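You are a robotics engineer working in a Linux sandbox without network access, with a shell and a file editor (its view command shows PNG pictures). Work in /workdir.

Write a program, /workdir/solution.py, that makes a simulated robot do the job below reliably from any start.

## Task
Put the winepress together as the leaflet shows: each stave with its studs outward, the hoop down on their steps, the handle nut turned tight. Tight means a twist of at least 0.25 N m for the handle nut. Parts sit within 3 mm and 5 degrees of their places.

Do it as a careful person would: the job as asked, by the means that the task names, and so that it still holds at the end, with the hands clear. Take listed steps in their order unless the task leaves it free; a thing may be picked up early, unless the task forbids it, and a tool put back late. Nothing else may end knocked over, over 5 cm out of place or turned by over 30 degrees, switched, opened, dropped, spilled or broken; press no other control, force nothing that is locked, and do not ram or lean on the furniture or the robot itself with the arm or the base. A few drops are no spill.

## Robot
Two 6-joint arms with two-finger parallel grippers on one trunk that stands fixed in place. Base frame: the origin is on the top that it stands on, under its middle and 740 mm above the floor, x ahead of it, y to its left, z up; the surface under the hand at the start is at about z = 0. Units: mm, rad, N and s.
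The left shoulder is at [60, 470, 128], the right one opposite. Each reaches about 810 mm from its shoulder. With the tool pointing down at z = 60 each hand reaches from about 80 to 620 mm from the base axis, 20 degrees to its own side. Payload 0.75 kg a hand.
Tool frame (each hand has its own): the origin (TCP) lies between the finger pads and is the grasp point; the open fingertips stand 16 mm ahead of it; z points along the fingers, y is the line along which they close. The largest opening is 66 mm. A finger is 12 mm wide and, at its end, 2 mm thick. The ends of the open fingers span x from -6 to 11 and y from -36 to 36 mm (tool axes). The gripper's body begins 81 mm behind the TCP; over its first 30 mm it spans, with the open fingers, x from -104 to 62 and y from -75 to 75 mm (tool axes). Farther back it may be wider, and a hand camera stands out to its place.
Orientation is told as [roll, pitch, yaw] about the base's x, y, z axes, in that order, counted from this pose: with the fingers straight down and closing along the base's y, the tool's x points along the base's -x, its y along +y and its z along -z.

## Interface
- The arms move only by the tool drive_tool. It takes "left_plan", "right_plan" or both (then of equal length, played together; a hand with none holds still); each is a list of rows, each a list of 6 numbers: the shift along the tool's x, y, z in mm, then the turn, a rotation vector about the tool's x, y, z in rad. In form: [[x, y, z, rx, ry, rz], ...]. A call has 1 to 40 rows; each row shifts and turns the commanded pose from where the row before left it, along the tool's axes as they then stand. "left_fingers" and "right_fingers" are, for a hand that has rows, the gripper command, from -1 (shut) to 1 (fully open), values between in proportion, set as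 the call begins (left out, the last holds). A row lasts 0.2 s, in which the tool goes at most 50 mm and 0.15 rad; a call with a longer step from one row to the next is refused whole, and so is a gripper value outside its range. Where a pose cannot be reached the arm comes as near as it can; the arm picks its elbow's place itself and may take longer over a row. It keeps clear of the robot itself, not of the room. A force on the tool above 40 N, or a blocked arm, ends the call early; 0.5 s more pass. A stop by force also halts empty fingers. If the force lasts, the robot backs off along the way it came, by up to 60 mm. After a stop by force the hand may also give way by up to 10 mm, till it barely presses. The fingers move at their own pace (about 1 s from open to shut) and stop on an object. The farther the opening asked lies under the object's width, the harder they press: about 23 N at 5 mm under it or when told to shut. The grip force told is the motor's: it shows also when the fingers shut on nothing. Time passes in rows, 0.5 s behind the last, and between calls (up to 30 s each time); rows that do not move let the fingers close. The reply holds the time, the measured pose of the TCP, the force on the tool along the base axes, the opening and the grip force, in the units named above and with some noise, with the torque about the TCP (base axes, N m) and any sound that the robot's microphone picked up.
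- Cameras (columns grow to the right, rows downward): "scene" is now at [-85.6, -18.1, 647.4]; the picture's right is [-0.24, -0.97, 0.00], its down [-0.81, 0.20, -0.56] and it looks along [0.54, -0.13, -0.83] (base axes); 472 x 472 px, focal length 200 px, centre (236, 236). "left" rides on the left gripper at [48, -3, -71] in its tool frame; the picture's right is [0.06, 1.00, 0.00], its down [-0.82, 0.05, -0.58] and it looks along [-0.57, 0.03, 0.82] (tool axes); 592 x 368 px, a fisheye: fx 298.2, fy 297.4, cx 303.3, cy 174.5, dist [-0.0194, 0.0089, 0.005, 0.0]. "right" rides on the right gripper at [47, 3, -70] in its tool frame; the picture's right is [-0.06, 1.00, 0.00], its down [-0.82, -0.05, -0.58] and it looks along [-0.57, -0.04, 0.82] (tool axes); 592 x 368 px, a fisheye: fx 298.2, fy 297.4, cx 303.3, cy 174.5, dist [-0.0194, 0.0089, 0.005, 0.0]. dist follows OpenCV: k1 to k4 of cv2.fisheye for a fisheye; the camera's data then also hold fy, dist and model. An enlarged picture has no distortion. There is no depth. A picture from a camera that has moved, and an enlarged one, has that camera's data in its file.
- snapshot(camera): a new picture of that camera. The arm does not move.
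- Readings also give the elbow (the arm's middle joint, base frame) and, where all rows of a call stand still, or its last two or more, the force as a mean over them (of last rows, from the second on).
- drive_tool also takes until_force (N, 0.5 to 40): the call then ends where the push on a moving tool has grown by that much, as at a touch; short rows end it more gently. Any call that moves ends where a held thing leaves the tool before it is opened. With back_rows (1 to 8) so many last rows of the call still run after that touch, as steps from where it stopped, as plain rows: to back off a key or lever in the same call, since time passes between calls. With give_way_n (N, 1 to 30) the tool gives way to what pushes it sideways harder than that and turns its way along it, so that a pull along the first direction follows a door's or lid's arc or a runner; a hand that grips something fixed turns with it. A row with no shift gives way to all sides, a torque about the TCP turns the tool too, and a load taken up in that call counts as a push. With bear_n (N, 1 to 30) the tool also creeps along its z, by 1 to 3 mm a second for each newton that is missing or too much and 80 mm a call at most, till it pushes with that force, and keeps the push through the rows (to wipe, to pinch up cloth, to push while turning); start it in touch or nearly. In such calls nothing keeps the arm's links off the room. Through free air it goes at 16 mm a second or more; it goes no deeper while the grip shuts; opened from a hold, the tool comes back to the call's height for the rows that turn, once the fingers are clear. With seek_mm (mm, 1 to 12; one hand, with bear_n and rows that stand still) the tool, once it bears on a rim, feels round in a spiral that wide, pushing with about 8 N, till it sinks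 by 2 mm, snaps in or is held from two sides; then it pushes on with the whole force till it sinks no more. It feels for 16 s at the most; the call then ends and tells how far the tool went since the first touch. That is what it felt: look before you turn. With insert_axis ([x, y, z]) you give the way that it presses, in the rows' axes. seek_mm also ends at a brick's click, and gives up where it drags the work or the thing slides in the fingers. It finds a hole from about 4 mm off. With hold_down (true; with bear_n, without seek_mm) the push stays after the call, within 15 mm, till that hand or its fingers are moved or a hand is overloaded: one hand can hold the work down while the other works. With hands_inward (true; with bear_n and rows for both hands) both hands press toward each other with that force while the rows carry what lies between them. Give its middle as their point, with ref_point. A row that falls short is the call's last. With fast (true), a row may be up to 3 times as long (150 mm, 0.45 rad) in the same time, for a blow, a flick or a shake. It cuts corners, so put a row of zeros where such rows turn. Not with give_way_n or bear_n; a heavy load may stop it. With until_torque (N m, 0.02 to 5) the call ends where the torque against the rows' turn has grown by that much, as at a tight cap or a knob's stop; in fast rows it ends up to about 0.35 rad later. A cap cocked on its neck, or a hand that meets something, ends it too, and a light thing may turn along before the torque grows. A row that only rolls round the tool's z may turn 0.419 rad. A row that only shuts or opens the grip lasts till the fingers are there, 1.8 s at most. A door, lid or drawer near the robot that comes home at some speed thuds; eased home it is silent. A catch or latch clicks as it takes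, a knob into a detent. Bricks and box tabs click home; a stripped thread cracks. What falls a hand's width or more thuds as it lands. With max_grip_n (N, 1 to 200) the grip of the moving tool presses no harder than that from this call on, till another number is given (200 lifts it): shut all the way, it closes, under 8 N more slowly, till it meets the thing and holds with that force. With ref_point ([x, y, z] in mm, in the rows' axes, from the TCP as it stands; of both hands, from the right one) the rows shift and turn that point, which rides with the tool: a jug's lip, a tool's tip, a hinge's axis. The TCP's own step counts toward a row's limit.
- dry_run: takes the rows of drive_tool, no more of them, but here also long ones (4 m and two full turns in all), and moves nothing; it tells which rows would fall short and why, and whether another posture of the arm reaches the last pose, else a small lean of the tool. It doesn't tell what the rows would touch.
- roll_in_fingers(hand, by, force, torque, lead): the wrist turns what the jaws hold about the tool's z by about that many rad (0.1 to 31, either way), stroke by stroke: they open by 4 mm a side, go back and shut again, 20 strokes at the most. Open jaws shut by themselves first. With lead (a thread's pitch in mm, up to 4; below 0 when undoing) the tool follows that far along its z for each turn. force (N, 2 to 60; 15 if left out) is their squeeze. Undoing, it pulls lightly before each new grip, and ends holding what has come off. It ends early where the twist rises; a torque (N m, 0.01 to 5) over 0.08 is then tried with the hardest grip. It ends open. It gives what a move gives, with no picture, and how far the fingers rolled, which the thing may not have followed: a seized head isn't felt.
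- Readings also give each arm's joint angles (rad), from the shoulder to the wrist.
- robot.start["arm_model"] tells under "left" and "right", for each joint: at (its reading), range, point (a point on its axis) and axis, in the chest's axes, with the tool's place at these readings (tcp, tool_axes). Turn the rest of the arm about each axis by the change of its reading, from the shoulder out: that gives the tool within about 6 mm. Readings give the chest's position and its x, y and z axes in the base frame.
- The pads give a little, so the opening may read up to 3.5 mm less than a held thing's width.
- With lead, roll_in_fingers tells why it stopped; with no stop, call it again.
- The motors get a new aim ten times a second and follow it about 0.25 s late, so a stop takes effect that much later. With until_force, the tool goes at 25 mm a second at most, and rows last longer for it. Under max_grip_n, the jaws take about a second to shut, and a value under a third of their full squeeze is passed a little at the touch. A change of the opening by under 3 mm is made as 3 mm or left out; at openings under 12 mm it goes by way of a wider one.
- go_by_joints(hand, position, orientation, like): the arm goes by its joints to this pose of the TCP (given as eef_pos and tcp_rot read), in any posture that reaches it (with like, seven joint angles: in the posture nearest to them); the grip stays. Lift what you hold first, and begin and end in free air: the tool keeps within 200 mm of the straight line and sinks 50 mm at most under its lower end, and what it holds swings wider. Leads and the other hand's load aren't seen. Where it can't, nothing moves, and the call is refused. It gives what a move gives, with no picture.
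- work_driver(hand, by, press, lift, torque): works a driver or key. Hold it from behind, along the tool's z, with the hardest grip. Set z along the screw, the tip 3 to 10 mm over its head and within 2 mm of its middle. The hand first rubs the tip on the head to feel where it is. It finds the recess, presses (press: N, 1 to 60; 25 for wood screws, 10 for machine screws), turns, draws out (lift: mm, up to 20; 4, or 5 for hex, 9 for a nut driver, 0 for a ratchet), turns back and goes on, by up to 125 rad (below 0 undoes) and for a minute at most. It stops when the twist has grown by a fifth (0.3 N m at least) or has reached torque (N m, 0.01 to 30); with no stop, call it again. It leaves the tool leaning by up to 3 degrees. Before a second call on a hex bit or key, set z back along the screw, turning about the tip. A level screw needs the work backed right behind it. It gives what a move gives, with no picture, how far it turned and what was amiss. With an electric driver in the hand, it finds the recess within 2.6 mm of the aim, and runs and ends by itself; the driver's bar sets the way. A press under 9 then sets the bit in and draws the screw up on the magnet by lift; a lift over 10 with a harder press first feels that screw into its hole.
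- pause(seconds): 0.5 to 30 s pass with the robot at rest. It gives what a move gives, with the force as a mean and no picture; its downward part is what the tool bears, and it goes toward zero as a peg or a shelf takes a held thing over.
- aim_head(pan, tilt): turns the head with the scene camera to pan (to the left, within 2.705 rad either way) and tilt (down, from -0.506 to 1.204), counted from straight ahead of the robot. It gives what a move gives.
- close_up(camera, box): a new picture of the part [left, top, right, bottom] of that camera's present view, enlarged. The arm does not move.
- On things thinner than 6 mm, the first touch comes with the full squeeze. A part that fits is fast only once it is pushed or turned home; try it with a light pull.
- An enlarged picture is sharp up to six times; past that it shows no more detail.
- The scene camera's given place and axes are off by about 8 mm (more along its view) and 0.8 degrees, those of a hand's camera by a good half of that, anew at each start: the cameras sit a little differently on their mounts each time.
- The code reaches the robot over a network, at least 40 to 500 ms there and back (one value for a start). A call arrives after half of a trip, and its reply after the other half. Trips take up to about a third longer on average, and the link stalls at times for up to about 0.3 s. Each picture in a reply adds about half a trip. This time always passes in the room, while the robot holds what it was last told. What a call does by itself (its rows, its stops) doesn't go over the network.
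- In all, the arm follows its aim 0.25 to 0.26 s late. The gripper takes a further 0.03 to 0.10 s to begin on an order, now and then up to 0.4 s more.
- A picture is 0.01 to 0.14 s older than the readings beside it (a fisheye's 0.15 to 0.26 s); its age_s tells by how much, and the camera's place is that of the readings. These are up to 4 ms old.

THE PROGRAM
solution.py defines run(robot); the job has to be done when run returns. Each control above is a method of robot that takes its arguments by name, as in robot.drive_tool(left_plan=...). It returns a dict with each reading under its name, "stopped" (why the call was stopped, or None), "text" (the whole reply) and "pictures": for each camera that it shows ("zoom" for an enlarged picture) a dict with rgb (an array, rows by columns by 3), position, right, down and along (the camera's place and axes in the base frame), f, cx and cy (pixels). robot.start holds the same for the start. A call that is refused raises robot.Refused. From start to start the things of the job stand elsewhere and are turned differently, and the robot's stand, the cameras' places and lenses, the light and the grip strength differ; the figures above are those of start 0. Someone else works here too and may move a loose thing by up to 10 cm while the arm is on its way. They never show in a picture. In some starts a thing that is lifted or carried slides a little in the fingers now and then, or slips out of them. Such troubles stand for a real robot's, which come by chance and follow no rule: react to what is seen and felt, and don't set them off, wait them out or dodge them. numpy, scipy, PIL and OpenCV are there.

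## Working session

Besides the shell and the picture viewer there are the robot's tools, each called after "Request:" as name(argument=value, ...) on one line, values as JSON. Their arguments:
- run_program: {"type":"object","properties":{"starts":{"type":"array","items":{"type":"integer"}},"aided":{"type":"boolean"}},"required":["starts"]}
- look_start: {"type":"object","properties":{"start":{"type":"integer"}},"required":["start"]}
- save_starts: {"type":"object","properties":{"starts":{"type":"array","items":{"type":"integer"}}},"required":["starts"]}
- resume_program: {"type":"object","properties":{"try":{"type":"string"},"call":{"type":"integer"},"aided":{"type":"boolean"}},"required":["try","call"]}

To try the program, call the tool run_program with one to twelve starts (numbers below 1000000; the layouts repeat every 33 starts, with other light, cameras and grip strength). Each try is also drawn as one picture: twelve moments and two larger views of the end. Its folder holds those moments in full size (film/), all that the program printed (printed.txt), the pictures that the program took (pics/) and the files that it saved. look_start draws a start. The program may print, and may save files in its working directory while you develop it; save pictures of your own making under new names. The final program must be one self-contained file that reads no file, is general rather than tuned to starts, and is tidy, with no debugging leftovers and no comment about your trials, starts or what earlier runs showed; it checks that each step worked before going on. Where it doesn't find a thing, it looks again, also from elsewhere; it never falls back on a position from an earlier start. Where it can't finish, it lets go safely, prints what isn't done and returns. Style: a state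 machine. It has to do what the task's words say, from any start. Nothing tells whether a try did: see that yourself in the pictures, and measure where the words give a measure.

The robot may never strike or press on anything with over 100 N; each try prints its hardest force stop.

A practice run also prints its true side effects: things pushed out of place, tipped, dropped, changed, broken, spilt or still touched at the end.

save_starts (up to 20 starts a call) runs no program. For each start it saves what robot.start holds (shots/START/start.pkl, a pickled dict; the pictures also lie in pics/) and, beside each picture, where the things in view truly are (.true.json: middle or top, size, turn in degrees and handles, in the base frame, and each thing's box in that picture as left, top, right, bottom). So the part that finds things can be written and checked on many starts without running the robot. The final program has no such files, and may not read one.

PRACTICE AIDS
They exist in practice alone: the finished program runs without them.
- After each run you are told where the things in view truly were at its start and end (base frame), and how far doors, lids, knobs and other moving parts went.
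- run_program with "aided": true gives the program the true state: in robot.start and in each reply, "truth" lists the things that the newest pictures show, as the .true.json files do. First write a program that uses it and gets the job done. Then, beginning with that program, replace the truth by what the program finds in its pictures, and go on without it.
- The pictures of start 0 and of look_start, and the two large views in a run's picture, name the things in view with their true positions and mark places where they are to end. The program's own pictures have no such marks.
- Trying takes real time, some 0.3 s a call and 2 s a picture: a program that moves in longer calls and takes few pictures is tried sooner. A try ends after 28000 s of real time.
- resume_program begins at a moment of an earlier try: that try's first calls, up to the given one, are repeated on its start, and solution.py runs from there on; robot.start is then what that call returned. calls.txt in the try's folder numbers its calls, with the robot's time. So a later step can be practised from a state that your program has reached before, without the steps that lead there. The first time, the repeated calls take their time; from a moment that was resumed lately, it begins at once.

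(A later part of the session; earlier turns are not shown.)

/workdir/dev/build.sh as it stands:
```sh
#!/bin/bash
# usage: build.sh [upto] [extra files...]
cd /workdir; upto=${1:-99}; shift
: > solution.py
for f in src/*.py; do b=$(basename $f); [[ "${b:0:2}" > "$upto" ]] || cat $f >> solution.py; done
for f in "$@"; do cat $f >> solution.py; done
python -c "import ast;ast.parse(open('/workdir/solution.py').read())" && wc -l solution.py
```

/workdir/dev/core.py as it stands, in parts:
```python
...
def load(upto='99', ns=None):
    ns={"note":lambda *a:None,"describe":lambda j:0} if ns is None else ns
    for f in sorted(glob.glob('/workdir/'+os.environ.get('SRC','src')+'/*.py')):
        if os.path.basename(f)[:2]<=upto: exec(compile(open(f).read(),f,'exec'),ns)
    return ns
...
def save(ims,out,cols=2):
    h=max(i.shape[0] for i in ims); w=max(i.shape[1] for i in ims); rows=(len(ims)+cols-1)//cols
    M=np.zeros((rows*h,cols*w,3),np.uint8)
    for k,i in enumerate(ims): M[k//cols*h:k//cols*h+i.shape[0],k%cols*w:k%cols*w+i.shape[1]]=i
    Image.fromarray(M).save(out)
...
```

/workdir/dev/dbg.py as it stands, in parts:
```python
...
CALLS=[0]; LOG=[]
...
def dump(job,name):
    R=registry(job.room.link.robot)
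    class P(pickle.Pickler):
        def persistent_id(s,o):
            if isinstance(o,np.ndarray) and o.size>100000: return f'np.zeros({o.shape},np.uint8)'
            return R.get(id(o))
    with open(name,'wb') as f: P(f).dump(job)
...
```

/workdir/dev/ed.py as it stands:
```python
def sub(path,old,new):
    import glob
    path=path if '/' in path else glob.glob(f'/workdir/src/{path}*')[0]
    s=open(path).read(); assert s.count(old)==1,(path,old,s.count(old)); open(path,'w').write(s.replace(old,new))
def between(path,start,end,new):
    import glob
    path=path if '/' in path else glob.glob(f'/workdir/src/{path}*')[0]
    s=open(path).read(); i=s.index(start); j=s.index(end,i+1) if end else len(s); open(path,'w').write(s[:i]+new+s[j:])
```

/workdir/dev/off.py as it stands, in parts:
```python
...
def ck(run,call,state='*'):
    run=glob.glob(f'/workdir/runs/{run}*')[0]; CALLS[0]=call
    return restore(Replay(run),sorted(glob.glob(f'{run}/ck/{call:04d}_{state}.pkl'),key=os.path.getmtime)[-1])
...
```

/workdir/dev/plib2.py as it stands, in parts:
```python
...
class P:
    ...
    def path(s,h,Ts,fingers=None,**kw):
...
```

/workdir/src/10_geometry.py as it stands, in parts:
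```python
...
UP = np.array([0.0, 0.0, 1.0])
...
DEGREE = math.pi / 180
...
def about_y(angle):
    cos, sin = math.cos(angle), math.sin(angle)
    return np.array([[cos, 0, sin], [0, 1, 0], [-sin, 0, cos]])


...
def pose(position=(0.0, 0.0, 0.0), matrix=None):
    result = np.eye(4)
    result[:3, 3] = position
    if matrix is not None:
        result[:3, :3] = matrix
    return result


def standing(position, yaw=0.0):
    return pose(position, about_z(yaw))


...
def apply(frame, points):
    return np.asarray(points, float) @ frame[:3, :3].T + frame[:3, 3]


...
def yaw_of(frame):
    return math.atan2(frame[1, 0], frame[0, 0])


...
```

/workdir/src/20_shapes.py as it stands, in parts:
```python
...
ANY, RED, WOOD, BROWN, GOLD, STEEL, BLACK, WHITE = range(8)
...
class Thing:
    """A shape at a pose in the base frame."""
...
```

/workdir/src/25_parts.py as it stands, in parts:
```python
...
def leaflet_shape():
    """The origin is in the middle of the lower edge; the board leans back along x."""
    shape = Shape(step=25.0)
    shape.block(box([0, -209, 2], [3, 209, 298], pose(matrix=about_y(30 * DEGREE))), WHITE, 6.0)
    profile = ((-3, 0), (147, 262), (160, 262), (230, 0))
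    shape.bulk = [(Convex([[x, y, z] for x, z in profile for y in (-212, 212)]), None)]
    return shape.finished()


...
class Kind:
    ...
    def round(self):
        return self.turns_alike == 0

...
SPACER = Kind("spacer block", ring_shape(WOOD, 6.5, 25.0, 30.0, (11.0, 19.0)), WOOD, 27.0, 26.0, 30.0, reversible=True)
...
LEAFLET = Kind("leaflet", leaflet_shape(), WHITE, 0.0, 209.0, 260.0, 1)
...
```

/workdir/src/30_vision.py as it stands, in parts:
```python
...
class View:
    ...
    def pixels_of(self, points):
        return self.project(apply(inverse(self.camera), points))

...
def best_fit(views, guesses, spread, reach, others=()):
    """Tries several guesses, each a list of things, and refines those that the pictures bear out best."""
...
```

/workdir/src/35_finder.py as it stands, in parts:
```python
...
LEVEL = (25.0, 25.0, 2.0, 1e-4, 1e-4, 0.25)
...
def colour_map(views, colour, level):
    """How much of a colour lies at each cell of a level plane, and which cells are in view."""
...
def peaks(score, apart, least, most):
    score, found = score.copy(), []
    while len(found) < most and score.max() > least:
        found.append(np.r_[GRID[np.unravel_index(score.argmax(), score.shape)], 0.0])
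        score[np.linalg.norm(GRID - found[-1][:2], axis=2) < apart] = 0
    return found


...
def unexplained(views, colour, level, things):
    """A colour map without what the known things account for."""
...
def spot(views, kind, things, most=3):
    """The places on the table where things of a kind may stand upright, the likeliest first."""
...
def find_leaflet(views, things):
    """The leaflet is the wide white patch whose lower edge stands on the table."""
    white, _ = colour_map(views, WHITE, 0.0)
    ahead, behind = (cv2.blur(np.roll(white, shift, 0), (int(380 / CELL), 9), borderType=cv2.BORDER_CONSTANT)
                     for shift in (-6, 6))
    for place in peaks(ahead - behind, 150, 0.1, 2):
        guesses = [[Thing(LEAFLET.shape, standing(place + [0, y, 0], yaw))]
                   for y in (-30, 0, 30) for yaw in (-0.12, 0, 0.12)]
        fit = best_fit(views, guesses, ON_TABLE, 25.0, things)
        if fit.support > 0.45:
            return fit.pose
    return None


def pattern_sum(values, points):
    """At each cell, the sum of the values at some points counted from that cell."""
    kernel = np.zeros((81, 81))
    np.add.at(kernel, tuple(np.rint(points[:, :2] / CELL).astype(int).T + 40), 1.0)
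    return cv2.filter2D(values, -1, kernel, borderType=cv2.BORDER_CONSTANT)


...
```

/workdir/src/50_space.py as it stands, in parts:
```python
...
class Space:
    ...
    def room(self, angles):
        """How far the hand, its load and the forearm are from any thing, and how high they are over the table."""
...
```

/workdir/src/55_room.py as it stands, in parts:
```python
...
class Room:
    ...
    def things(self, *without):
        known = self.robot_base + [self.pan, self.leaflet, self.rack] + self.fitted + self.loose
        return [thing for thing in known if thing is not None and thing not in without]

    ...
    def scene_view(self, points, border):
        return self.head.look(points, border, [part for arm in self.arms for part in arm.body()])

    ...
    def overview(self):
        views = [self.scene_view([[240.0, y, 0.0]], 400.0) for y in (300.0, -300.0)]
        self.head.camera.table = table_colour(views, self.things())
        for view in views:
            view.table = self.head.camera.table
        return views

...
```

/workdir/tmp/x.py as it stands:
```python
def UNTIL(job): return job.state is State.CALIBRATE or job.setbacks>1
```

```bash
cd /workdir; cp solution.py tmp/solution_042.py; cp -r src tmp/src_042; echo 'UNTIL=lambda job: job.setbacks>=2 or len(job.seats)<14' > tmp/x.py; dev/build.sh 99 dev/dbg.py tmp/x.py; cat dev/res.sh dev/lg.sh; cat dev/off.py
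```

```text
2569 solution.py
#!/bin/bash
# usage: res.sh run call state [extra files]  -> builds a dev program that resumes at that checkpoint
cd /workdir; f=$(ls runs/$1*/ck/$(printf %04d $2)_$3.pkl) || exit 1; echo /workdir/$f > tmp/resume; shift 3; dev/build.sh 99 dev/dbg.py "$@"
#!/bin/bash
# usage: lg.sh run [regex] [tail]
cd /workdir; grep -E "${2:-.}" runs/$1*/log.txt | grep -vE "^[0-9]+ [A-Z]+ [0-9]+s cpu [0-9.]+ $" | tail -${3:-60} | sed -E 's/ +/ /g' | cut -c1-${4:-170}
import sys,time; sys.path.insert(0,'/workdir/dev')
from core import pic,save,plot
import glob,os
for _f in sorted(glob.glob('/workdir/src/*.py'))+['/workdir/dev/dbg.py']: exec(compile(open(_f).read(),_f,'exec'))
FITS=[]
def note(tag,fit,d=None,*more):
    if fit is not None: FITS.append(fit)
    print(CALLS[0],tag,'' if fit is None else f'{fit.support:.2f}/{fit.samples}','' if d is None else np.array(d)*([1,1,1,57.3,57.3,57.3] if len(d)==6 else 1),*more)
@lru_cache(3)
def replies(run):
    R={}
    if os.path.exists(f'{run}/replies.pkl'):
        with open(f'{run}/replies.pkl','rb') as f:
            while True:
                try: c,n,k,r=pickle.load(f); R[c]=(n,k,r)
                except EOFError: break
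    return R
def picname(run,call):
    C=[c for c,v in replies(run).items() if v[0]=='close_up']; F=sorted(glob.glob(run+'/pics/*zoom.png'),key=lambda f:int(os.path.basename(f).split('_')[0]))
    return F[C.index(call)-len(C)]
class Replay:
    class Refused(Exception): pass
    def __init__(s,run): s.run=run; s.R=replies(run)
    def __getattr__(s,n):
        def g(**k):
            CALLS[0]+=1; m,_,r=s.R[CALLS[0]]; assert m==n,(CALLS[0],m,n)
            if n=='close_up': r['pictures']['zoom']['rgb']=pic(picname(s.run,CALLS[0]))['rgb']
            return r
        return g
def ck(run,call,state='*'):
    run=glob.glob(f'/workdir/runs/{run}*')[0]; CALLS[0]=call
    return restore(Replay(run),sorted(glob.glob(f'{run}/ck/{call:04d}_{state}.pkl'),key=os.path.getmtime)[-1])
def hand_view(run,call,arm,opening):
    p=pic(picname(glob.glob(f'/workdir/runs/{run}*')[0],call)); tool=arm.chain.forward(arm.chain.solve(camera_pose(p)@inverse(arm.read_mount))+arm.offsets)
    return View(p,tool@arm.mount,arm.camera.table,[Thing(fingers_shape(opening),tool)]),tool
def show(fits,cols=3,scale=.66): save([drawfit(f.sights[0].view,[f],scale) for f in fits],'/workdir/tmp/m.png',cols)
```

Request:
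run_program(starts=[167])

```text
start 167: the program ran to its end; ended at 838 s after 477 calls; force stops 0; side effects: none; picture: runs/043_start167/film.png
truly, at the start (base frame, mm): press pan middle [200.0, -37.0, 100.0], turned -92.0 degrees; stave middle [343.0, 376.0, 62.0], turned -83.0 degrees; stave middle [349.0, 328.0, 62.0], turned -83.0 degrees; stave middle [356.0, 281.0, 62.0], turned -83.0 degrees; stave middle [362.0, 233.0, 62.0], turned -83.0 degrees; stave middle [368.0, 186.0, 62.0], turned -83.0 degrees; stave middle [294.0, 370.0, 62.0], turned -83.0 degrees; stave middle [300.0, 322.0, 62.0], turned -83.0 degrees; stave middle [306.0, 274.0, 62.0], turned -83.0 degrees; stave middle [312.0, 227.0, 62.0], turned -83.0 degrees; stave middle [318.0, 179.0, 62.0], turned -83.0 degrees; hoop middle [411.0, -299.0, 9.0], turned -93.0 degrees; drain disc middle [240.0, -234.0, 11.0], turned -93.0 degrees; pressing plate middle [241.0, -384.0, 15.0], turned 100.0 degrees; spacer block middle [292.0, -521.0, 15.0], turned 115.0 degrees; spacer block middle [654.0, -268.0, 15.0], turned 89.0 degrees
truly, at the end (base frame, mm): press pan middle [200.0, -37.0, 100.0], turned -92.0 degrees; stave middle [343.0, 376.0, 62.0], turned -83.0 degrees; stave middle [349.0, 328.0, 62.0], turned -83.0 degrees; stave middle [356.0, 281.0, 62.0], turned -83.0 degrees; stave middle [362.0, 233.0, 62.0], turned -83.0 degrees; stave middle [368.0, 186.0, 62.0], turned -83.0 degrees; stave middle [294.0, 370.0, 62.0], turned -83.0 degrees; stave middle [300.0, 322.0, 62.0], turned -83.0 degrees; stave middle [306.0, 274.0, 62.0], turned -83.0 degrees; stave middle [312.0, 227.0, 62.0], turned -83.0 degrees; stave middle [318.0, 179.0, 62.0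], turned -83.0 degrees; hoop middle [411.0, -299.0, 9.0], turned -93.0 degrees; drain disc middle [207.0, -37.0, 73.0], turned -71.0 degrees; pressing plate middle [207.0, -38.0, 99.0], turned -134.0 degrees; spacer block middle [207.0, -38.0, 129.0], turned -162.0 degrees; spacer block middle [654.0, -268.0, 15.0], turned 89.0 degrees
approach: the pressing plate is not where it was
choose: no arm can take the spacer block to its place
choose: no arm can take the spacer block to its place
seats left 14 calls 477
```

```bash
cd /workdir; ls runs | tail -2; dev/lg.sh 043_start167 'find|rack|plan|SETBACK|tumbled|SEARCH|SPOT' 70; ls runs/043_start167/ck | tr '\n' ' '
```

```text
042_start177
043_start167
357 find 0.00/0 [ 762.1 -608. 15. ] spacer block 0.0 0
357 find 0.00/0 [ 662.1 -544. 15. ] spacer block 0.0 0
357 find 0.00/0 [ 722.1 -548. 15. ] spacer block 0.0 0
362 find 0.32/175 [632.1 442.5 15. ] spacer block 0.17 0
363 find 0.35/174 [751.8 178.7 15. ] spacer block 0.27 0
364 find 0.36/176 [ 736.6 -575.3 15. ] spacer block 0.22 0
365 find 0.35/176 [ 705.7 -475.8 15. ] spacer block 0.19 0
366 find 0.15/175 [712.3 404.4 15. ] spacer block 0.1 0
378 tumbled 0.83 [179.5 -56.3 116. ]
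378 tumbled 0.62 [173.5 -26.3 116. ]
378 tumbled 0.59 [221.5 99.7 194. ]
378 find 0.24/405 [197.7 -41.3 156.1] spacer block 0.17 11
378 find 0.23/276 [185. -61.8 122.7] spacer block 0.18 38
378 find 0.31/142 [176.3 -26.4 107.4] spacer block 0.22 51
378 find 0.30/305 [228.1 93.5 195.5] spacer block 0.22 14
378 find 0.00/0 [162.1 608. 15. ] spacer block 0.0 0
378 find 0.00/0 [378.1 612. 15. ] spacer block 0.0 0
378 find 0.28/76 [167.5 91.1 15. ] spacer block 0.16 0
378 find 0.00/0 [382.1 572. 15. ] spacer block 0.0 0
378 find 0.38/100 [ 76.5 -26. 15. ] spacer block 0.2 0
391 find 0.00/0 [ 62.1 -256. 15. ] spacer block 0.0 0
391 find 0.05/7 [242.5 57.3 15. ] spacer block 0.02 0
391 find 0.07/58 [332.7 502.3 15. ] spacer block 0.04 0
391 find 0.00/0 [414.1 568. 15. ] spacer block 0.0 0
391 find 0.08/113 [405.7 470.2 15. ] spacer block 0.05 0
403 tumbled 0.2 [306.2 439.7 128. ]
403 find 0.38/105 [308.5 454.7 121.5] spacer block 0.23 90
403 find 0.00/0 [298.1 0. 15. ] spacer block 0.0 0
403 find 0.00/0 [226.1 48. 15. ] spacer block 0.0 0
403 find 0.12/47 [181.4 255.6 15. ] spacer block 0.07 0
403 find 0.08/24 [234.5 169.3 15. ] spacer block 0.02 0
403 find 0.00/0 [258.1 620. 15. ] spacer block 0.0 0
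416 tumbled 1.12 [165.8 -34.1 122. ]
416 tumbled 0.72 [177.8 -10.1 104. ]
416 tumbled 0.7 [171.8 -52.1 98. ]
416 find 0.24/212 [162.3 -38.7 105.9] spacer block 0.17 67
416 find 0.22/229 [181. -4.7 114.2] spacer block 0.13 8
416 find 0.24/152 [168.8 -46.6 95. ] spacer block 0.15 87
416 find 0.00/0 [442.1 276. 15. ] spacer block 0.0 0
416 find 0.00/0 [546.1 376. 15. ] spacer block 0.0 0
416 find 0.00/0 [514.1 352. 15. ] spacer block 0.0 0
416 find 0.00/0 [462.1 312. 15. ] spacer block 0.0 0
416 find 0.00/0 [518.1 440. 15. ] spacer block 0.0 0
429 tumbled 0.27 [ 70. 600. 116.]
429 find 0.57/41 [ 49.3 602.3 108.2] spacer block 0.43 31
429 find 0.00/0 [482.1 -36. 15. ] spacer block 0.0 0
429 find 0.00/0 [382.1 -16. 15. ] spacer block 0.0 0
429 find 0.00/0 [490.1 -76. 15. ] spacer block 0.0 0
429 find 0.00/0 [390.1 -56. 15. ] spacer block 0.0 0
429 find 0.00/0 [370.1 24. 15. ] spacer block 0.0 0
441 find 0.00/0 [322.1 -24. 15. ] spacer block 0.0 0
441 find 0.00/0 [222.1 96. 15. ] spacer block 0.0 0
441 find 0.00/0 [238.1 28. 15. ] spacer block 0.0 0
441 find 0.00/0 [326.1 -80. 15. ] spacer block 0.0 0
441 find 0.00/0 [322.1 16. 15. ] spacer block 0.0 0
453 find 0.00/0 [602.1 228. 15. ] spacer block 0.0 0
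453 find 0.00/0 [530.1 292. 15. ] spacer block 0.0 0
453 find 0.00/0 [594.1 308. 15. ] spacer block 0.0 0
453 find 0.00/0 [562.1 548. 15. ] spacer block 0.0 0
453 find 0.00/0 [570.1 464. 15. ] spacer block 0.0 0
465 find 0.00/0 [190.1 116. 15. ] spacer block 0.0 0
465 find 0.05/8 [297.2 62.5 15. ] spacer block 0.01 0
465 find 0.07/82 [301.4 107.1 15. ] spacer block 0.05 0
465 find 0.00/0 [210.1 52. 15. ] spacer block 0.0 0
465 find 0.38/131 [774.5 46.1 15. ] spacer block 0.28 0
477 tumbled 0.47 [178. -48. 104.]
477 tumbled 0.27 [220. -60. 98.]
477 find 0.29/70 [186.1 -54.1 98. ] spacer block 0.24 85
477 find 0.72/35 [220.4 -54. 94.5] spacer block 0.58 63
477 CHOOSE 838s cpu 2.2 SETBACK
0000_WAKE.pkl 0011_SURVEY.pkl 0015_SPOT.pkl 0028_CALIBRATE.pkl 0074_SURVEY.pkl 0084_SPOT.pkl 0091_CHOOSE.pkl 0092_APPROACH.pkl 0097_GRASP.pkl 0101_CARRY.pkl 0104_LOWER.pkl 0111_RELEASE.pkl 0114_CHECK.pkl 0117_CHOOSE.pkl 0118_APPROACH.pkl 0122_RECOVER.pkl 0126_SURVEY.pkl 0135_TRACE.pkl 0148_SPOT.pkl 0156_CHOOSE.pkl 0157_APPROACH.pkl 0162_GRASP.pkl 0166_CARRY.pkl 0169_LOWER.pkl 0176_RELEASE.pkl 0179_CHECK.pkl 0182_CHOOSE.pkl 0183_APPROACH.pkl 0188_GRASP.pkl 0192_CARRY.pkl 0195_LOWER.pkl 0202_RELEASE.pkl 0205_CHECK.pkl 0208_CHOOSE.pkl 0208_RECOVER.pkl 0209_SURVEY.pkl 0217_SPOT.pkl 0224_SEARCH.pkl 0335_CHOOSE.pkl 0335_RECOVER.pkl 0336_SURVEY.pkl 0344_TRACE.pkl 0358_SPOT.pkl 0366_SEARCH.pkl 0477_CHOOSE.pkl 0477_RECOVER.pkl 
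```

```bash
cd /workdir; grep -E 'find .*spacer|SETBACK|rack' runs/043_start167/log.txt | sed -E 's/ +/ /g' | awk '$1<=357' | grep -v ' 0.00/0 ' | cut -c1-110; cat > tmp/q.py <<'EOF'
import sys; sys.path.insert(0,'/workdir/dev')
exec(open('/workdir/dev/off.py').read())
job=ck('043_start167',217,'SPOT'); room=job.room
print(room.leaflet.pose[:3,3], np.degrees(yaw_of(room.leaflet.pose)))
views=room.overview()
v=views[1]; u=v.pixels_of([[654,-268,15]])[0]; print(u, v.rgb.shape)
val=unexplained(views,WOOD,27.0,room.things()); raw,_=colour_map(views,WOOD,27.0)
crop=np.clip(v.rgb[int(u[1])-50:int(u[1])+50,int(u[0])-70:int(u[0])+70],0,255).astype(np.uint8)
g=lambda a: cv2.resize(np.dstack([(np.clip(a,0,1)*255).astype(np.uint8)[::-1,::-1]]*3),None,fx=1.6,fy=1.6,interpolation=cv2.INTER_NEAREST)
save([cv2.resize(crop,None,fx=4,fy=4,interpolation=cv2.INTER_CUBIC),cv2.resize(np.clip(v.rgb,0,255).astype(np.uint8),None,fx=.7,fy=.7),g(raw),g(val)],'/workdir/tmp/m.png',2)
print(spot(views,SPACER,room.things(),8))
EOF
python tmp/q.py
```

```text
14 rack 0.74/1779 [327.1 279.4 0.6] 0.665188005660079
21 find 0.92/175 [ 286.1 -519. 15. ] spacer block 0.85 0
22 find 0.46/130 [ 280. -510.2 15. ] spacer block 0.41 0
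23 find 0.38/175 [725.1 185.1 15. ] spacer block 0.25 0
24 find 0.30/176 [635.3 444. 15. ] spacer block 0.16 0
25 find 0.35/176 [ 703.8 -474.4 15. ] spacer block 0.17 0
26 find 0.32/176 [ 733.4 -573.4 15. ] spacer block 0.21 0
77 rack 0.73/1778 [324.3 276.7 0.3] 0.6054698512303585
87 find 0.31/175 [632.4 442.7 15. ] spacer block 0.17 0
88 find 0.41/175 [728.7 180.5 15. ] spacer block 0.27 0
89 find 0.33/176 [ 689. -469. 15.] spacer block 0.2 0
90 find 0.36/176 [ 736.7 -575.4 15. ] spacer block 0.23 0
91 find 0.17/175 [708.3 402.3 15. ] spacer block 0.12 0
122 APPROACH 176s cpu 0.4 SETBACK
130 rack 0.73/1778 [324.3 276.6 0.3] 0.6560128421728868
152 find 0.30/175 [632.5 442.7 15. ] spacer block 0.16 0
153 find 0.43/175 [729.4 185.2 15. ] spacer block 0.29 0
154 find 0.36/176 [ 735.9 -575. 15. ] spacer block 0.21 0
155 find 0.24/176 [ 712.1 -474.1 15. ] spacer block 0.16 0
156 find 0.15/175 [719.9 408.4 15. ] spacer block 0.1 0
213 rack 0.73/1778 [324.3 276.6 0.3] 0.6550785932641947
220 find 0.25/176 [649.2 427.4 15. ] spacer block 0.16 0
221 find 0.44/175 [729.2 185.1 15. ] spacer block 0.29 0
222 find 0.39/176 [ 737. -575.7 15. ] spacer block 0.24 0
223 find 0.32/176 [ 688.7 -469.2 15. ] spacer block 0.21 0
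224 find 0.25/176 [659.9 432.6 15. ] spacer block 0.16 0
236 find 0.24/419 [197.2 -41.8 156.2] spacer block 0.17 11
236 find 0.25/288 [188. -68.6 100.9] spacer block 0.18 65
236 find 0.32/309 [227.9 95.7 193.4] spacer block 0.24 14
236 find 0.25/372 [194.5 -76.8 103.6] spacer block 0.17 48
236 find 0.14/6 [171.9 589.2 15. ] spacer block 0.04 0
236 find 0.31/81 [167.1 90.8 15. ] spacer block 0.15 0
236 find 0.35/105 [ 77.2 -26. 15. ] spacer block 0.2 0
249 find 0.17/13 [248.1 55.1 15. ] spacer block 0.11 0
249 find 0.08/70 [331.8 496.4 15. ] spacer block 0.05 0
249 find 0.04/92 [407.8 476.1 15. ] spacer block 0.03 0
261 find 0.46/120 [308.2 457.4 118.7] spacer block 0.28 90
261 find 0.11/66 [191.7 247.2 15. ] spacer block 0.08 0
261 find 0.06/69 [265.3 426.2 15. ] spacer block 0.04 0
274 find 0.18/247 [162.9 -30.7 118.9] spacer block 0.13 79
274 find 0.25/155 [168.7 -46.6 95.3] spacer block 0.16 87
274 find 0.24/187 [205.2 -9.6 104.9] spacer block 0.15 12
287 find 0.43/106 [ 61.8 581.5 138. ] spacer block 0.32 23
287 find 0.43/108 [ 50.7 621. 107. ] spacer block 0.31 57
323 find 0.02/10 [300.2 59.9 15. ] spacer block 0.01 0
323 find 0.06/27 [252.6 168.3 15. ] spacer block 0.03 0
335 find 0.38/131 [176.1 -54.5 94.6] spacer block 0.23 48
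335 find 0.81/25 [215.2 -63. 88.3] spacer block 0.65 62
335 CHOOSE 549s cpu 1.8 SETBACK
340 rack 0.73/1778 [324.3 276.6 0.3] 0.6559493353787115
357 find 0.30/370 [200. -41.6 146.5] spacer block 0.22 15
357 find 0.26/224 [167.6 -40.1 122. ] spacer block 0.19 80
357 find 0.27/231 [177.6 -55.8 99.9] spacer block 0.22 49
357 find 0.30/255 [175.9 -33.3 141.2] spacer block 0.22 68
[ 561.1 -118.1    5.2] 7.660342335158474
[173.5  50.4] (472, 472, 3)
[array([626., 420.,   0.]), array([746., 184.,   0.]), array([ 758., -592.,    0.]), array([ 706., -456.,    0.]), array([666., 420.,   0.])]
```

View /workdir/tmp/m.png

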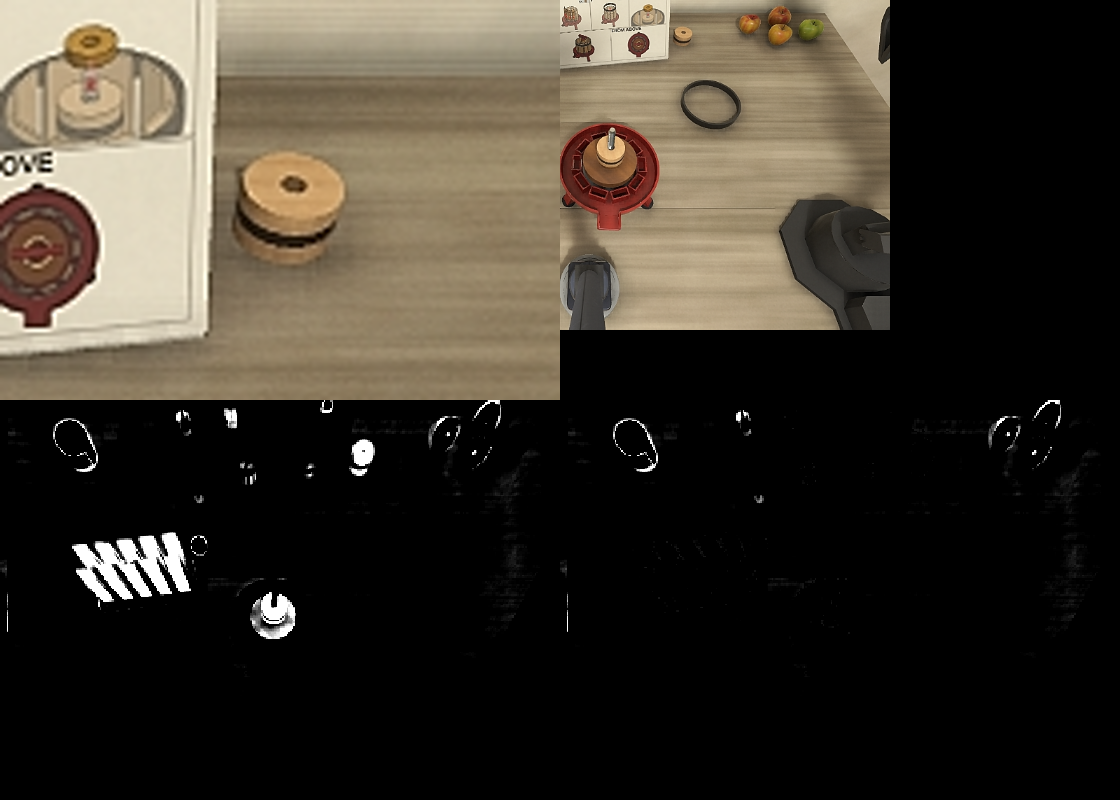

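```bash
cd /workdir; cat > tmp/leaf.py <<'EOF'
import sys; sys.path.insert(0,'/workdir/dev')
exec(open('/workdir/dev/off.py').read())
note=lambda *a:None
DATA=[]
for run in sorted(glob.glob('/workdir/runs/04[013]_start*')):
    name=os.path.basename(run); cks=sorted(glob.glob(run+'/ck/*_SURVEY.pkl'))[:2]
    for c in cks:
        call=int(os.path.basename(c)[:4]); job=ck(name,call,'SURVEY'); room=job.room
        nxt=sorted(f for f in glob.glob(run+'/ck/*_SPOT.pkl') if int(os.path.basename(f)[:4])>call)[0]; end=int(os.path.basename(nxt)[:4])
        views=room.overview(); CALLS[0]=end-1
        board=room.scene_view([[560.0, room.pan.pose[1, 3], 100.0]], 300.0)
        r2=ck(name,end,'SPOT').room
        DATA.append((name,call,views+[board],r2.things(r2.leaflet),None if r2.leaflet is None else r2.leaflet.pose))
        print(name,call,None if r2.leaflet is None else (r2.leaflet.pose[:3,3].round(),round(np.degrees(yaw_of(r2.leaflet.pose)),1)),room.pan.pose[:2,3].round())
pickle.dump(DATA,open('/workdir/tmp/leaf.pkl','wb'))
EOF
python tmp/leaf.py 2>&1 | tail -52
```

```text
040_start121 11 (array([456., -77.,  12.]), np.float64(1.0)) [326. -28.]
040_start121 70 (array([457., -85.,  12.]), np.float64(1.2)) [327. -37.]
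040_start122 11 (array([ 704., -366.,   -0.]), np.float64(-0.1)) [164.  59.]
040_start122 71 (array([419.,  67.,  13.]), np.float64(-0.0)) [166.  49.]
040_start123 11 (array([546., 105.,  13.]), np.float64(3.5)) [335.   4.]
040_start123 74 (array([540., 114.,  12.]), np.float64(3.4)) [329.  13.]
040_start124 11 (array([523., 229.,  13.]), np.float64(-2.1)) [338. 151.]
040_start124 71 (array([528., 242.,  12.]), np.float64(-1.9)) [342. 164.]
040_start92 11 (array([512., 210.,  13.]), np.float64(0.9)) [327.  67.]
040_start92 75 (array([520., 208.,  13.]), np.float64(1.3)) [336.  64.]
040_start93 11 (array([515., 137.,  13.]), np.float64(-6.2)) [292.  55.]
040_start93 70 (array([520., 128.,  13.]), np.float64(-6.5)) [296.  47.]
040_start94 11 (array([518., 161.,  13.]), np.float64(-3.9)) [378.  45.]
040_start94 70 (array([525., 172.,  13.]), np.float64(-3.3)) [385.  56.]
040_start95 11 (array([500., 100.,  12.]), np.float64(-1.2)) [376.  -5.]
040_start95 70 (array([525.,  93.,   2.]), np.float64(-0.6)) [379.  -9.]
040_start96 11 (array([463.,  78.,  12.]), np.float64(3.0)) [247. -53.]
040_start96 71 (array([473.,  69.,  13.]), np.float64(1.9)) [254. -57.]
040_start97 11 (array([571., -25.,  12.]), np.float64(-4.4)) [358. -49.]
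040_start97 70 (array([555., -28.,  12.]), np.float64(-5.0)) [342. -49.]
040_start98 11 (array([485.,  74.,  13.]), np.float64(2.9)) [318. -46.]
040_start98 86 (array([472.,  73.,  13.]), np.float64(2.7)) [306. -47.]
040_start99 11 (array([ 536., -144.,   12.]), np.float64(-1.3)) [ 387. -159.]
040_start99 74 (array([ 542., -145.,   12.]), np.float64(-0.4)) [ 393. -162.]
041_start123 11 (array([546., 105.,  13.]), np.float64(3.5)) [335.   4.]
041_start123 74 (array([540., 114.,  12.]), np.float64(3.3)) [329.  14.]
041_start135 11 (array([496., 177.,   5.]), np.float64(3.2)) [288.  46.]
041_start135 75 (array([492., 181.,   5.]), np.float64(2.8)) [282.  52.]
041_start137 11 (array([538., -11.,  13.]), np.float64(9.7)) [ 325. -143.]
041_start137 71 (array([519., -10.,  13.]), np.float64(9.5)) [ 305. -142.]
041_start138 11 (array([481.,  40.,  11.]), np.float64(7.4)) [314. -92.]
041_start138 72 (array([478.,  32.,  12.]), np.float64(6.6)) [311. -99.]
041_start139 11 (array([506.,  -1.,  12.]), np.float64(2.9)) [328.  34.]
041_start139 70 (array([507.,   1.,  12.]), np.float64(3.3)) [329.  34.]
041_start141 11 (array([489.,   5.,  12.]), np.float64(7.0)) [342.  -1.]
041_start141 70 (array([475.,   1.,  12.]), np.float64(6.6)) [328.  -4.]
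041_start143 11 (array([527., 146.,  13.]), np.float64(-9.1)) [337. 164.]
041_start143 71 (array([530., 131.,  13.]), np.float64(-9.6)) [341. 151.]
041_start145 11 (array([557., -13.,   7.]), np.float64(0.7)) [353. -33.]
041_start145 70 (array([541.,  -3.,  12.]), np.float64(1.6)) [342. -25.]
041_start146 11 (array([467., 132.,  13.]), np.float64(-5.2)) [313.  -7.]
041_start146 74 (array([485., 125.,   6.]), np.float64(-0.9)) [320. -12.]
041_start147 11 (array([524., -70.,   8.]), np.float64(0.4)) [385. -43.]
041_start147 70 (array([538., -57.,   8.]), np.float64(0.9)) [398. -31.]
041_start95 11 (array([500.,  99.,  12.]), np.float64(-1.1)) [375.  -5.]
041_start95 70 (array([517.,  96.,   7.]), np.float64(-0.2)) [379. -10.]
041_start98 11 (array([485.,  75.,  13.]), np.float64(2.6)) [318. -46.]
041_start98 71 (array([472.,  73.,  13.]), np.float64(2.6)) [305. -47.]
043_start167 11 (array([ 544., -119.,   14.]), np.float64(7.4)) [203. -35.]
043_start167 74 (array([ 561., -118.,    5.]), np.float64(7.7)) [201. -39.]
```

```bash
cd /workdir; cat > tmp/leaf2.py <<'EOF'
import sys; sys.path.insert(0,'/workdir/dev')
exec(open('/workdir/dev/off.py').read())
note=lambda *a:None
DATA=pickle.load(open('/workdir/tmp/leaf.pkl','rb'))
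def outline(v,frame,col,im,s):
    c=apply(frame@pose(matrix=about_y(30*DEGREE)),[[0,-209,2],[0,209,2],[0,209,298],[0,-209,298]])
    u=(v.pixels_of(c)+.5)*s-.5
    cv2.polylines(im,[(u*8).astype(np.int32)],True,col,1,cv2.LINE_AA,3)
ims=[]
sel=[d for d in DATA if d[1]>20]
for name,call,views,things,frame in sel[int(sys.argv[1]):int(sys.argv[2])]:
    v=views[2]; s=290/v.rgb.shape[1]; im=cv2.resize(np.clip(v.rgb,0,255).astype(np.uint8),None,fx=s,fy=s,interpolation=cv2.INTER_AREA)
    outline(v,frame,(0,0,255),im,s)
    if len(sys.argv)>3:
        f=find_leaflet(views,things)
        if f is not None: outline(v,f,(0,200,0),im,s)
    cv2.putText(im,name[4:],(3,12),0,.4,(255,0,0),1,cv2.LINE_AA); ims.append(im)
save(ims,'/workdir/tmp/m.png',5)
EOF
python tmp/leaf2.py 0 25
```

```text
(no output)
```

View /workdir/tmp/m.png

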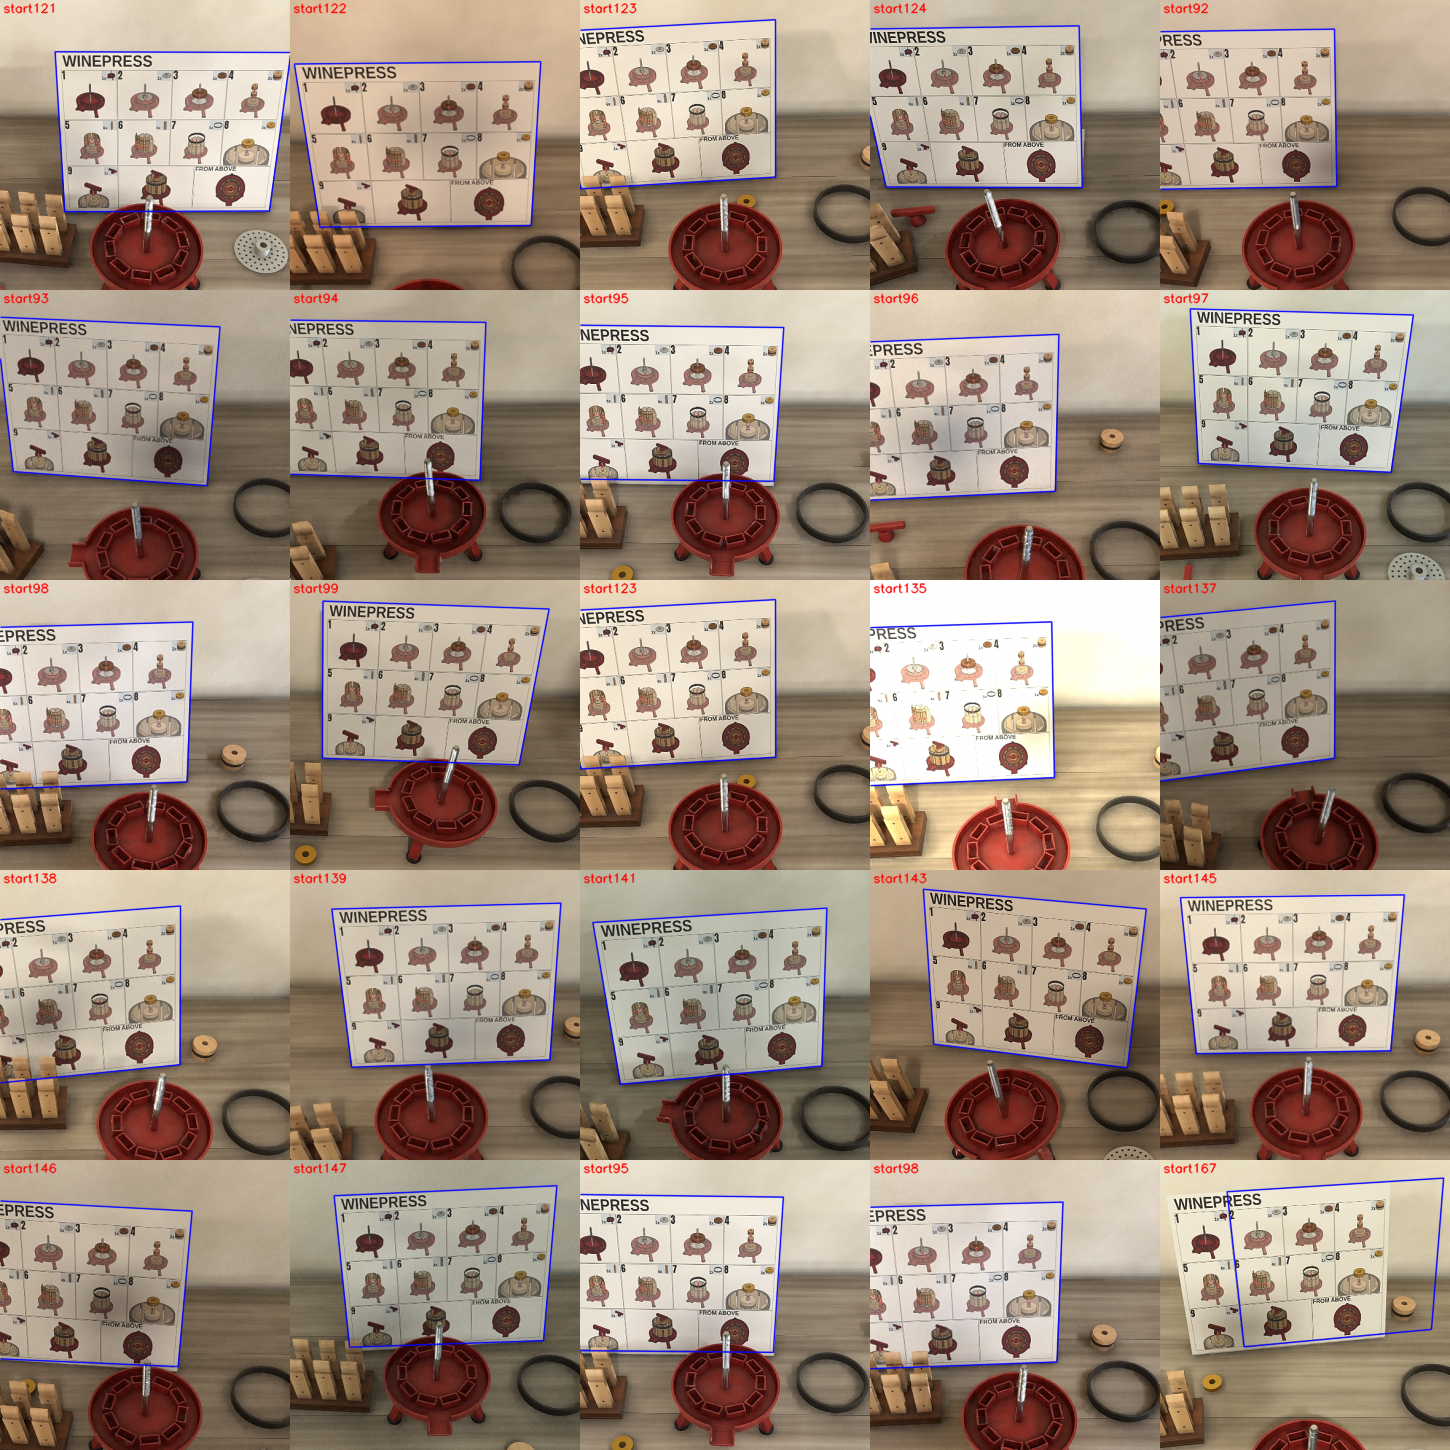

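```bash
cd /workdir; cat > tmp/e.py <<'EOF'
import sys; sys.path.insert(0,'dev')
from ed import *
sub('25','''    """The origin is in the middle of the lower edge; the board leans back along x."""''','''    """The origin is on the table under the middle of the lower edge; the board leans back along x."""''')
sub('25','pose(matrix=about_y(30 * DEGREE))), WHITE, 6.0)','pose(12.5 * UP, about_y(30 * DEGREE))), WHITE, 6.0)')
sub('25','profile = ((-3, 0), (147, 262), (160, 262), (230, 0))','profile = ((-3, 0), (-3, 13), (147, 275), (160, 275), (230, 0))')
between('35','    for place in peaks(ahead - behind, 150, 0.1, 2):','\n\ndef pattern_sum',
'''    fits = []
    for place in peaks(ahead - behind, 150, 0.05, 3):
        frames = [standing(place, yaw) @ pose([0, y, 0]) for y in range(-160, 161, 40) for yaw in (-0.12, 0, 0.12)]
        fits.append(best_fit(views, [[Thing(LEAFLET.shape, frame)] for frame in frames], LEVEL, 25.0, things))
    fit = max(fits, key=lambda fit: fit.evidence, default=None)
    note("leaflet", fit, None, [(round(fit.support, 2), round(fit.merit, 2), round(fit.evidence)) for fit in fits])
    return fit.pose if fit and fit.support > 0.45 else None
''')
EOF
python tmp/e.py; cat > tmp/leaf3.py <<'EOF'
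import sys; sys.path.insert(0,'/workdir/dev')
exec(open('/workdir/dev/off.py').read())
DATA=pickle.load(open('/workdir/tmp/leaf.pkl','rb'))
OUT=[]
def note(tag,fit,d,more): OUT.append(more)
for name,call,views,things,frame in DATA:
    t=time.process_time(); f=find_leaflet(views,things)
    print(name[4:],call,None if f is None else ((f[:3,3]-frame[:3,3]).round(),round(f[2,3])),[tuple(float(x) for x in o) for o in OUT[-1]],round(time.process_time()-t,1))
EOF
python tmp/leaf3.py
```

```text
start121 11 (array([  2.,   0., -14.]), -2) [(0.78, 0.65, 112.0), (0.73, 0.47, 49.0), (0.78, 0.64, 112.0)] 4.7
start121 70 (array([  2.,  -0., -14.]), -2) [(0.81, 0.66, 119.0), (0.81, 0.66, 119.0), (0.8, 0.66, 119.0)] 4.9
start122 11 (array([-285.,  444.,   -2.]), -2) [(0.53, 0.35, 8.0), (0.76, 0.68, 143.0), (0.53, 0.35, 8.0)] 3.5
start122 71 (array([  2.,  -0., -14.]), -2) [(0.75, 0.69, 148.0), (0.54, 0.34, 9.0), (0.6, 0.34, 10.0)] 4.1
start123 11 (array([  0.,  -1., -13.]), 0) [(0.89, 0.73, 128.0), (0.89, 0.73, 128.0), (0.89, 0.73, 128.0)] 4.9
start123 74 (array([  0.,  -1., -13.]), 0) [(0.91, 0.75, 133.0), (0.91, 0.75, 133.0), (0.91, 0.75, 133.0)] 4.8
start124 11 (array([ -0.,   1., -12.]), 1) [(0.88, 0.76, 168.0), (0.88, 0.76, 169.0), (0.88, 0.76, 169.0)] 5.1
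start124 71 (array([  1.,  -0., -13.]), -1) [(0.89, 0.77, 171.0), (0.89, 0.77, 171.0), (0.89, 0.77, 171.0)] 4.8
start92 11 (array([  1.,  -0., -14.]), -1) [(0.87, 0.65, 113.0), (0.87, 0.65, 113.0), (0.87, 0.65, 113.0)] 4.5
start92 75 (array([  1.,  -0., -14.]), -1) [(0.86, 0.64, 109.0), (0.86, 0.64, 109.0), (0.86, 0.64, 109.0)] 4.6
start93 11 (array([  1.,  -1., -14.]), -1) [(0.84, 0.7, 143.0), (0.83, 0.7, 143.0), (0.83, 0.7, 143.0)] 4.8
start93 70 (array([  2.,  -1., -15.]), -2) [(0.82, 0.67, 135.0), (0.82, 0.67, 135.0), (0.82, 0.67, 135.0)] 4.9
start94 11 (array([  2.,  -0., -14.]), -1) [(0.82, 0.71, 118.0), (0.82, 0.71, 118.0), (0.82, 0.71, 118.0)] 4.9
start94 70 (array([  1.,  -0., -14.]), -1) [(0.82, 0.73, 122.0), (0.82, 0.73, 122.0), (0.82, 0.73, 122.0)] 4.5
start95 11 (array([  1.,  -0., -13.]), -1) [(0.9, 0.69, 91.0), (0.76, 0.58, 68.0), (0.33, 0.26, -8.0)] 4.2
start95 70 (array([-20.,   2.,  -3.]), -1) [(0.9, 0.67, 87.0), (0.31, 0.25, -10.0), (0.8, 0.6, 72.0)] 4.3
start96 11 (array([  1.,  -0., -13.]), -1) [(0.94, 0.82, 168.0), (0.94, 0.82, 168.0), (0.64, 0.39, 17.0)] 4.1
start96 71 (array([  1.,  -0., -13.]), 0) [(0.94, 0.83, 172.0), (0.94, 0.83, 172.0), (0.94, 0.83, 172.0)] 4.9
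start97 11 (array([  1.,  -1., -14.]), -2) [(0.8, 0.72, 158.0), (0.8, 0.72, 158.0), (0.8, 0.72, 159.0)] 4.6
start97 70 (array([  2.,  -0., -14.]), -2) [(0.78, 0.7, 154.0), (0.78, 0.7, 154.0), (0.78, 0.7, 154.0)] 4.8
start98 11 (array([  0.,  -0., -13.]), 0) [(0.88, 0.72, 136.0), (0.88, 0.72, 136.0), (0.88, 0.72, 136.0)] 4.2
start98 86 (array([  1.,  -1., -13.]), 0) [(0.89, 0.72, 136.0), (0.89, 0.72, 136.0), (0.31, 0.22, -16.0)] 2.9
start99 11 (array([  3.,   0., -15.]), -3) [(0.8, 0.71, 152.0), (0.8, 0.71, 153.0), (0.8, 0.71, 152.0)] 4.2
start99 74 (array([  3.,   0., -15.]), -3) [(0.82, 0.72, 157.0), (0.82, 0.72, 157.0), (0.82, 0.72, 157.0)] 4.6
start123 11 (array([  0.,  -1., -13.]), 0) [(0.9, 0.74, 129.0), (0.9, 0.74, 129.0), (0.9, 0.74, 129.0)] 4.4
start123 74 (array([  0.,  -1., -13.]), 0) [(0.91, 0.75, 132.0), (0.91, 0.75, 132.0), (0.91, 0.75, 132.0)] 5.0
start135 11 (array([-3., -0., -9.]), -4) [(0.79, 0.58, 90.0), (0.79, 0.58, 90.0), (0.79, 0.58, 90.0)] 5.2
start135 75 (array([-3., -0., -9.]), -4) [(0.79, 0.52, 71.0), (0.79, 0.52, 71.0), (0.79, 0.52, 71.0)] 4.8
start137 11 (array([  1.,   0., -13.]), 0) [(0.93, 0.81, 158.0), (0.93, 0.81, 158.0), (0.63, 0.52, 71.0)] 4.9
start137 71 (array([  0.,   0., -13.]), 0) [(0.92, 0.81, 159.0), (0.92, 0.81, 159.0), (0.62, 0.51, 69.0)] 4.9
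start138 11 (array([ -1.,  -0., -12.]), -1) [(0.87, 0.71, 109.0), (0.87, 0.71, 109.0), (0.66, 0.38, 14.0)] 4.5
start138 72 (array([  0.,  -1., -13.]), -1) [(0.87, 0.7, 106.0), (0.87, 0.7, 106.0), (0.72, 0.49, 36.0)] 4.7
start139 11 (array([  2.,   0., -14.]), -2) [(0.76, 0.71, 155.0), (0.76, 0.71, 155.0), (0.74, 0.53, 71.0)] 4.8
start139 70 (array([  2.,   0., -14.]), -2) [(0.8, 0.72, 161.0), (0.8, 0.72, 161.0), (0.74, 0.53, 71.0)] 4.6
start141 11 (array([  2.,   0., -14.]), -2) [(0.78, 0.68, 134.0), (0.78, 0.68, 133.0), (0.7, 0.49, 54.0)] 4.8
start141 70 (array([  2.,   0., -15.]), -2) [(0.78, 0.67, 134.0), (0.5, 0.34, 6.0), (0.71, 0.49, 55.0)] 3.1
start143 11 (array([  2.,  -0., -15.]), -2) [(0.85, 0.63, 136.0), (0.85, 0.63, 137.0), (0.85, 0.63, 136.0)] 4.5
start143 71 (array([  3.,  -0., -15.]), -2) [(0.78, 0.61, 120.0), (0.78, 0.61, 120.0), (0.78, 0.61, 120.0)] 4.9
start145 11 (array([-3., -0., -9.]), -2) [(0.76, 0.68, 144.0), (0.76, 0.68, 143.0), (0.76, 0.68, 144.0)] 5.2
start145 70 (array([  2.,   0., -14.]), -2) [(0.77, 0.68, 145.0), (0.77, 0.68, 146.0), (0.78, 0.68, 146.0)] 5.1
start146 11 (array([  1.,  -1., -13.]), -1) [(0.92, 0.79, 136.0), (0.56, 0.33, 5.0), (0.92, 0.79, 136.0)] 4.3
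start146 74 (array([-11.,   2.,  -6.]), -1) [(0.92, 0.8, 140.0), (0.92, 0.8, 140.0), (0.92, 0.8, 140.0)] 4.1
start147 11 (array([ -5.,  -4., -11.]), -3) [(0.78, 0.6, 92.0), (0.78, 0.6, 92.0), (0.78, 0.6, 92.0)] 4.1
start147 70 (array([ -5.,  -4., -11.]), -3) [(0.77, 0.62, 95.0), (0.77, 0.62, 95.0), (0.77, 0.62, 95.0)] 4.7
start95 11 (array([  1.,  -0., -13.]), -1) [(0.91, 0.7, 93.0), (0.78, 0.59, 70.0), (0.32, 0.25, -10.0)] 3.6
start95 70 (array([ -1.,   1., -11.]), -4) [(0.81, 0.61, 74.0), (0.32, 0.26, -8.0), (0.81, 0.61, 74.0)] 3.9
start98 11 (array([  0.,  -1., -13.]), 0) [(0.93, 0.78, 139.0), (0.93, 0.78, 139.0), (0.93, 0.78, 139.0)] 3.8
start98 71 (array([  0.,  -1., -13.]), 0) [(0.93, 0.78, 141.0), (0.93, 0.78, 141.0), (0.31, 0.19, -24.0)] 3.6
start167 11 (array([ -9., 110., -17.]), -3) [(0.78, 0.61, 119.0), (0.78, 0.61, 119.0), (0.61, 0.41, 41.0)] 3.5
start167 74 (array([-28., 107.,  -8.]), -2) [(0.8, 0.6, 116.0), (0.8, 0.6, 115.0), (0.61, 0.39, 32.0)] 3.7
```

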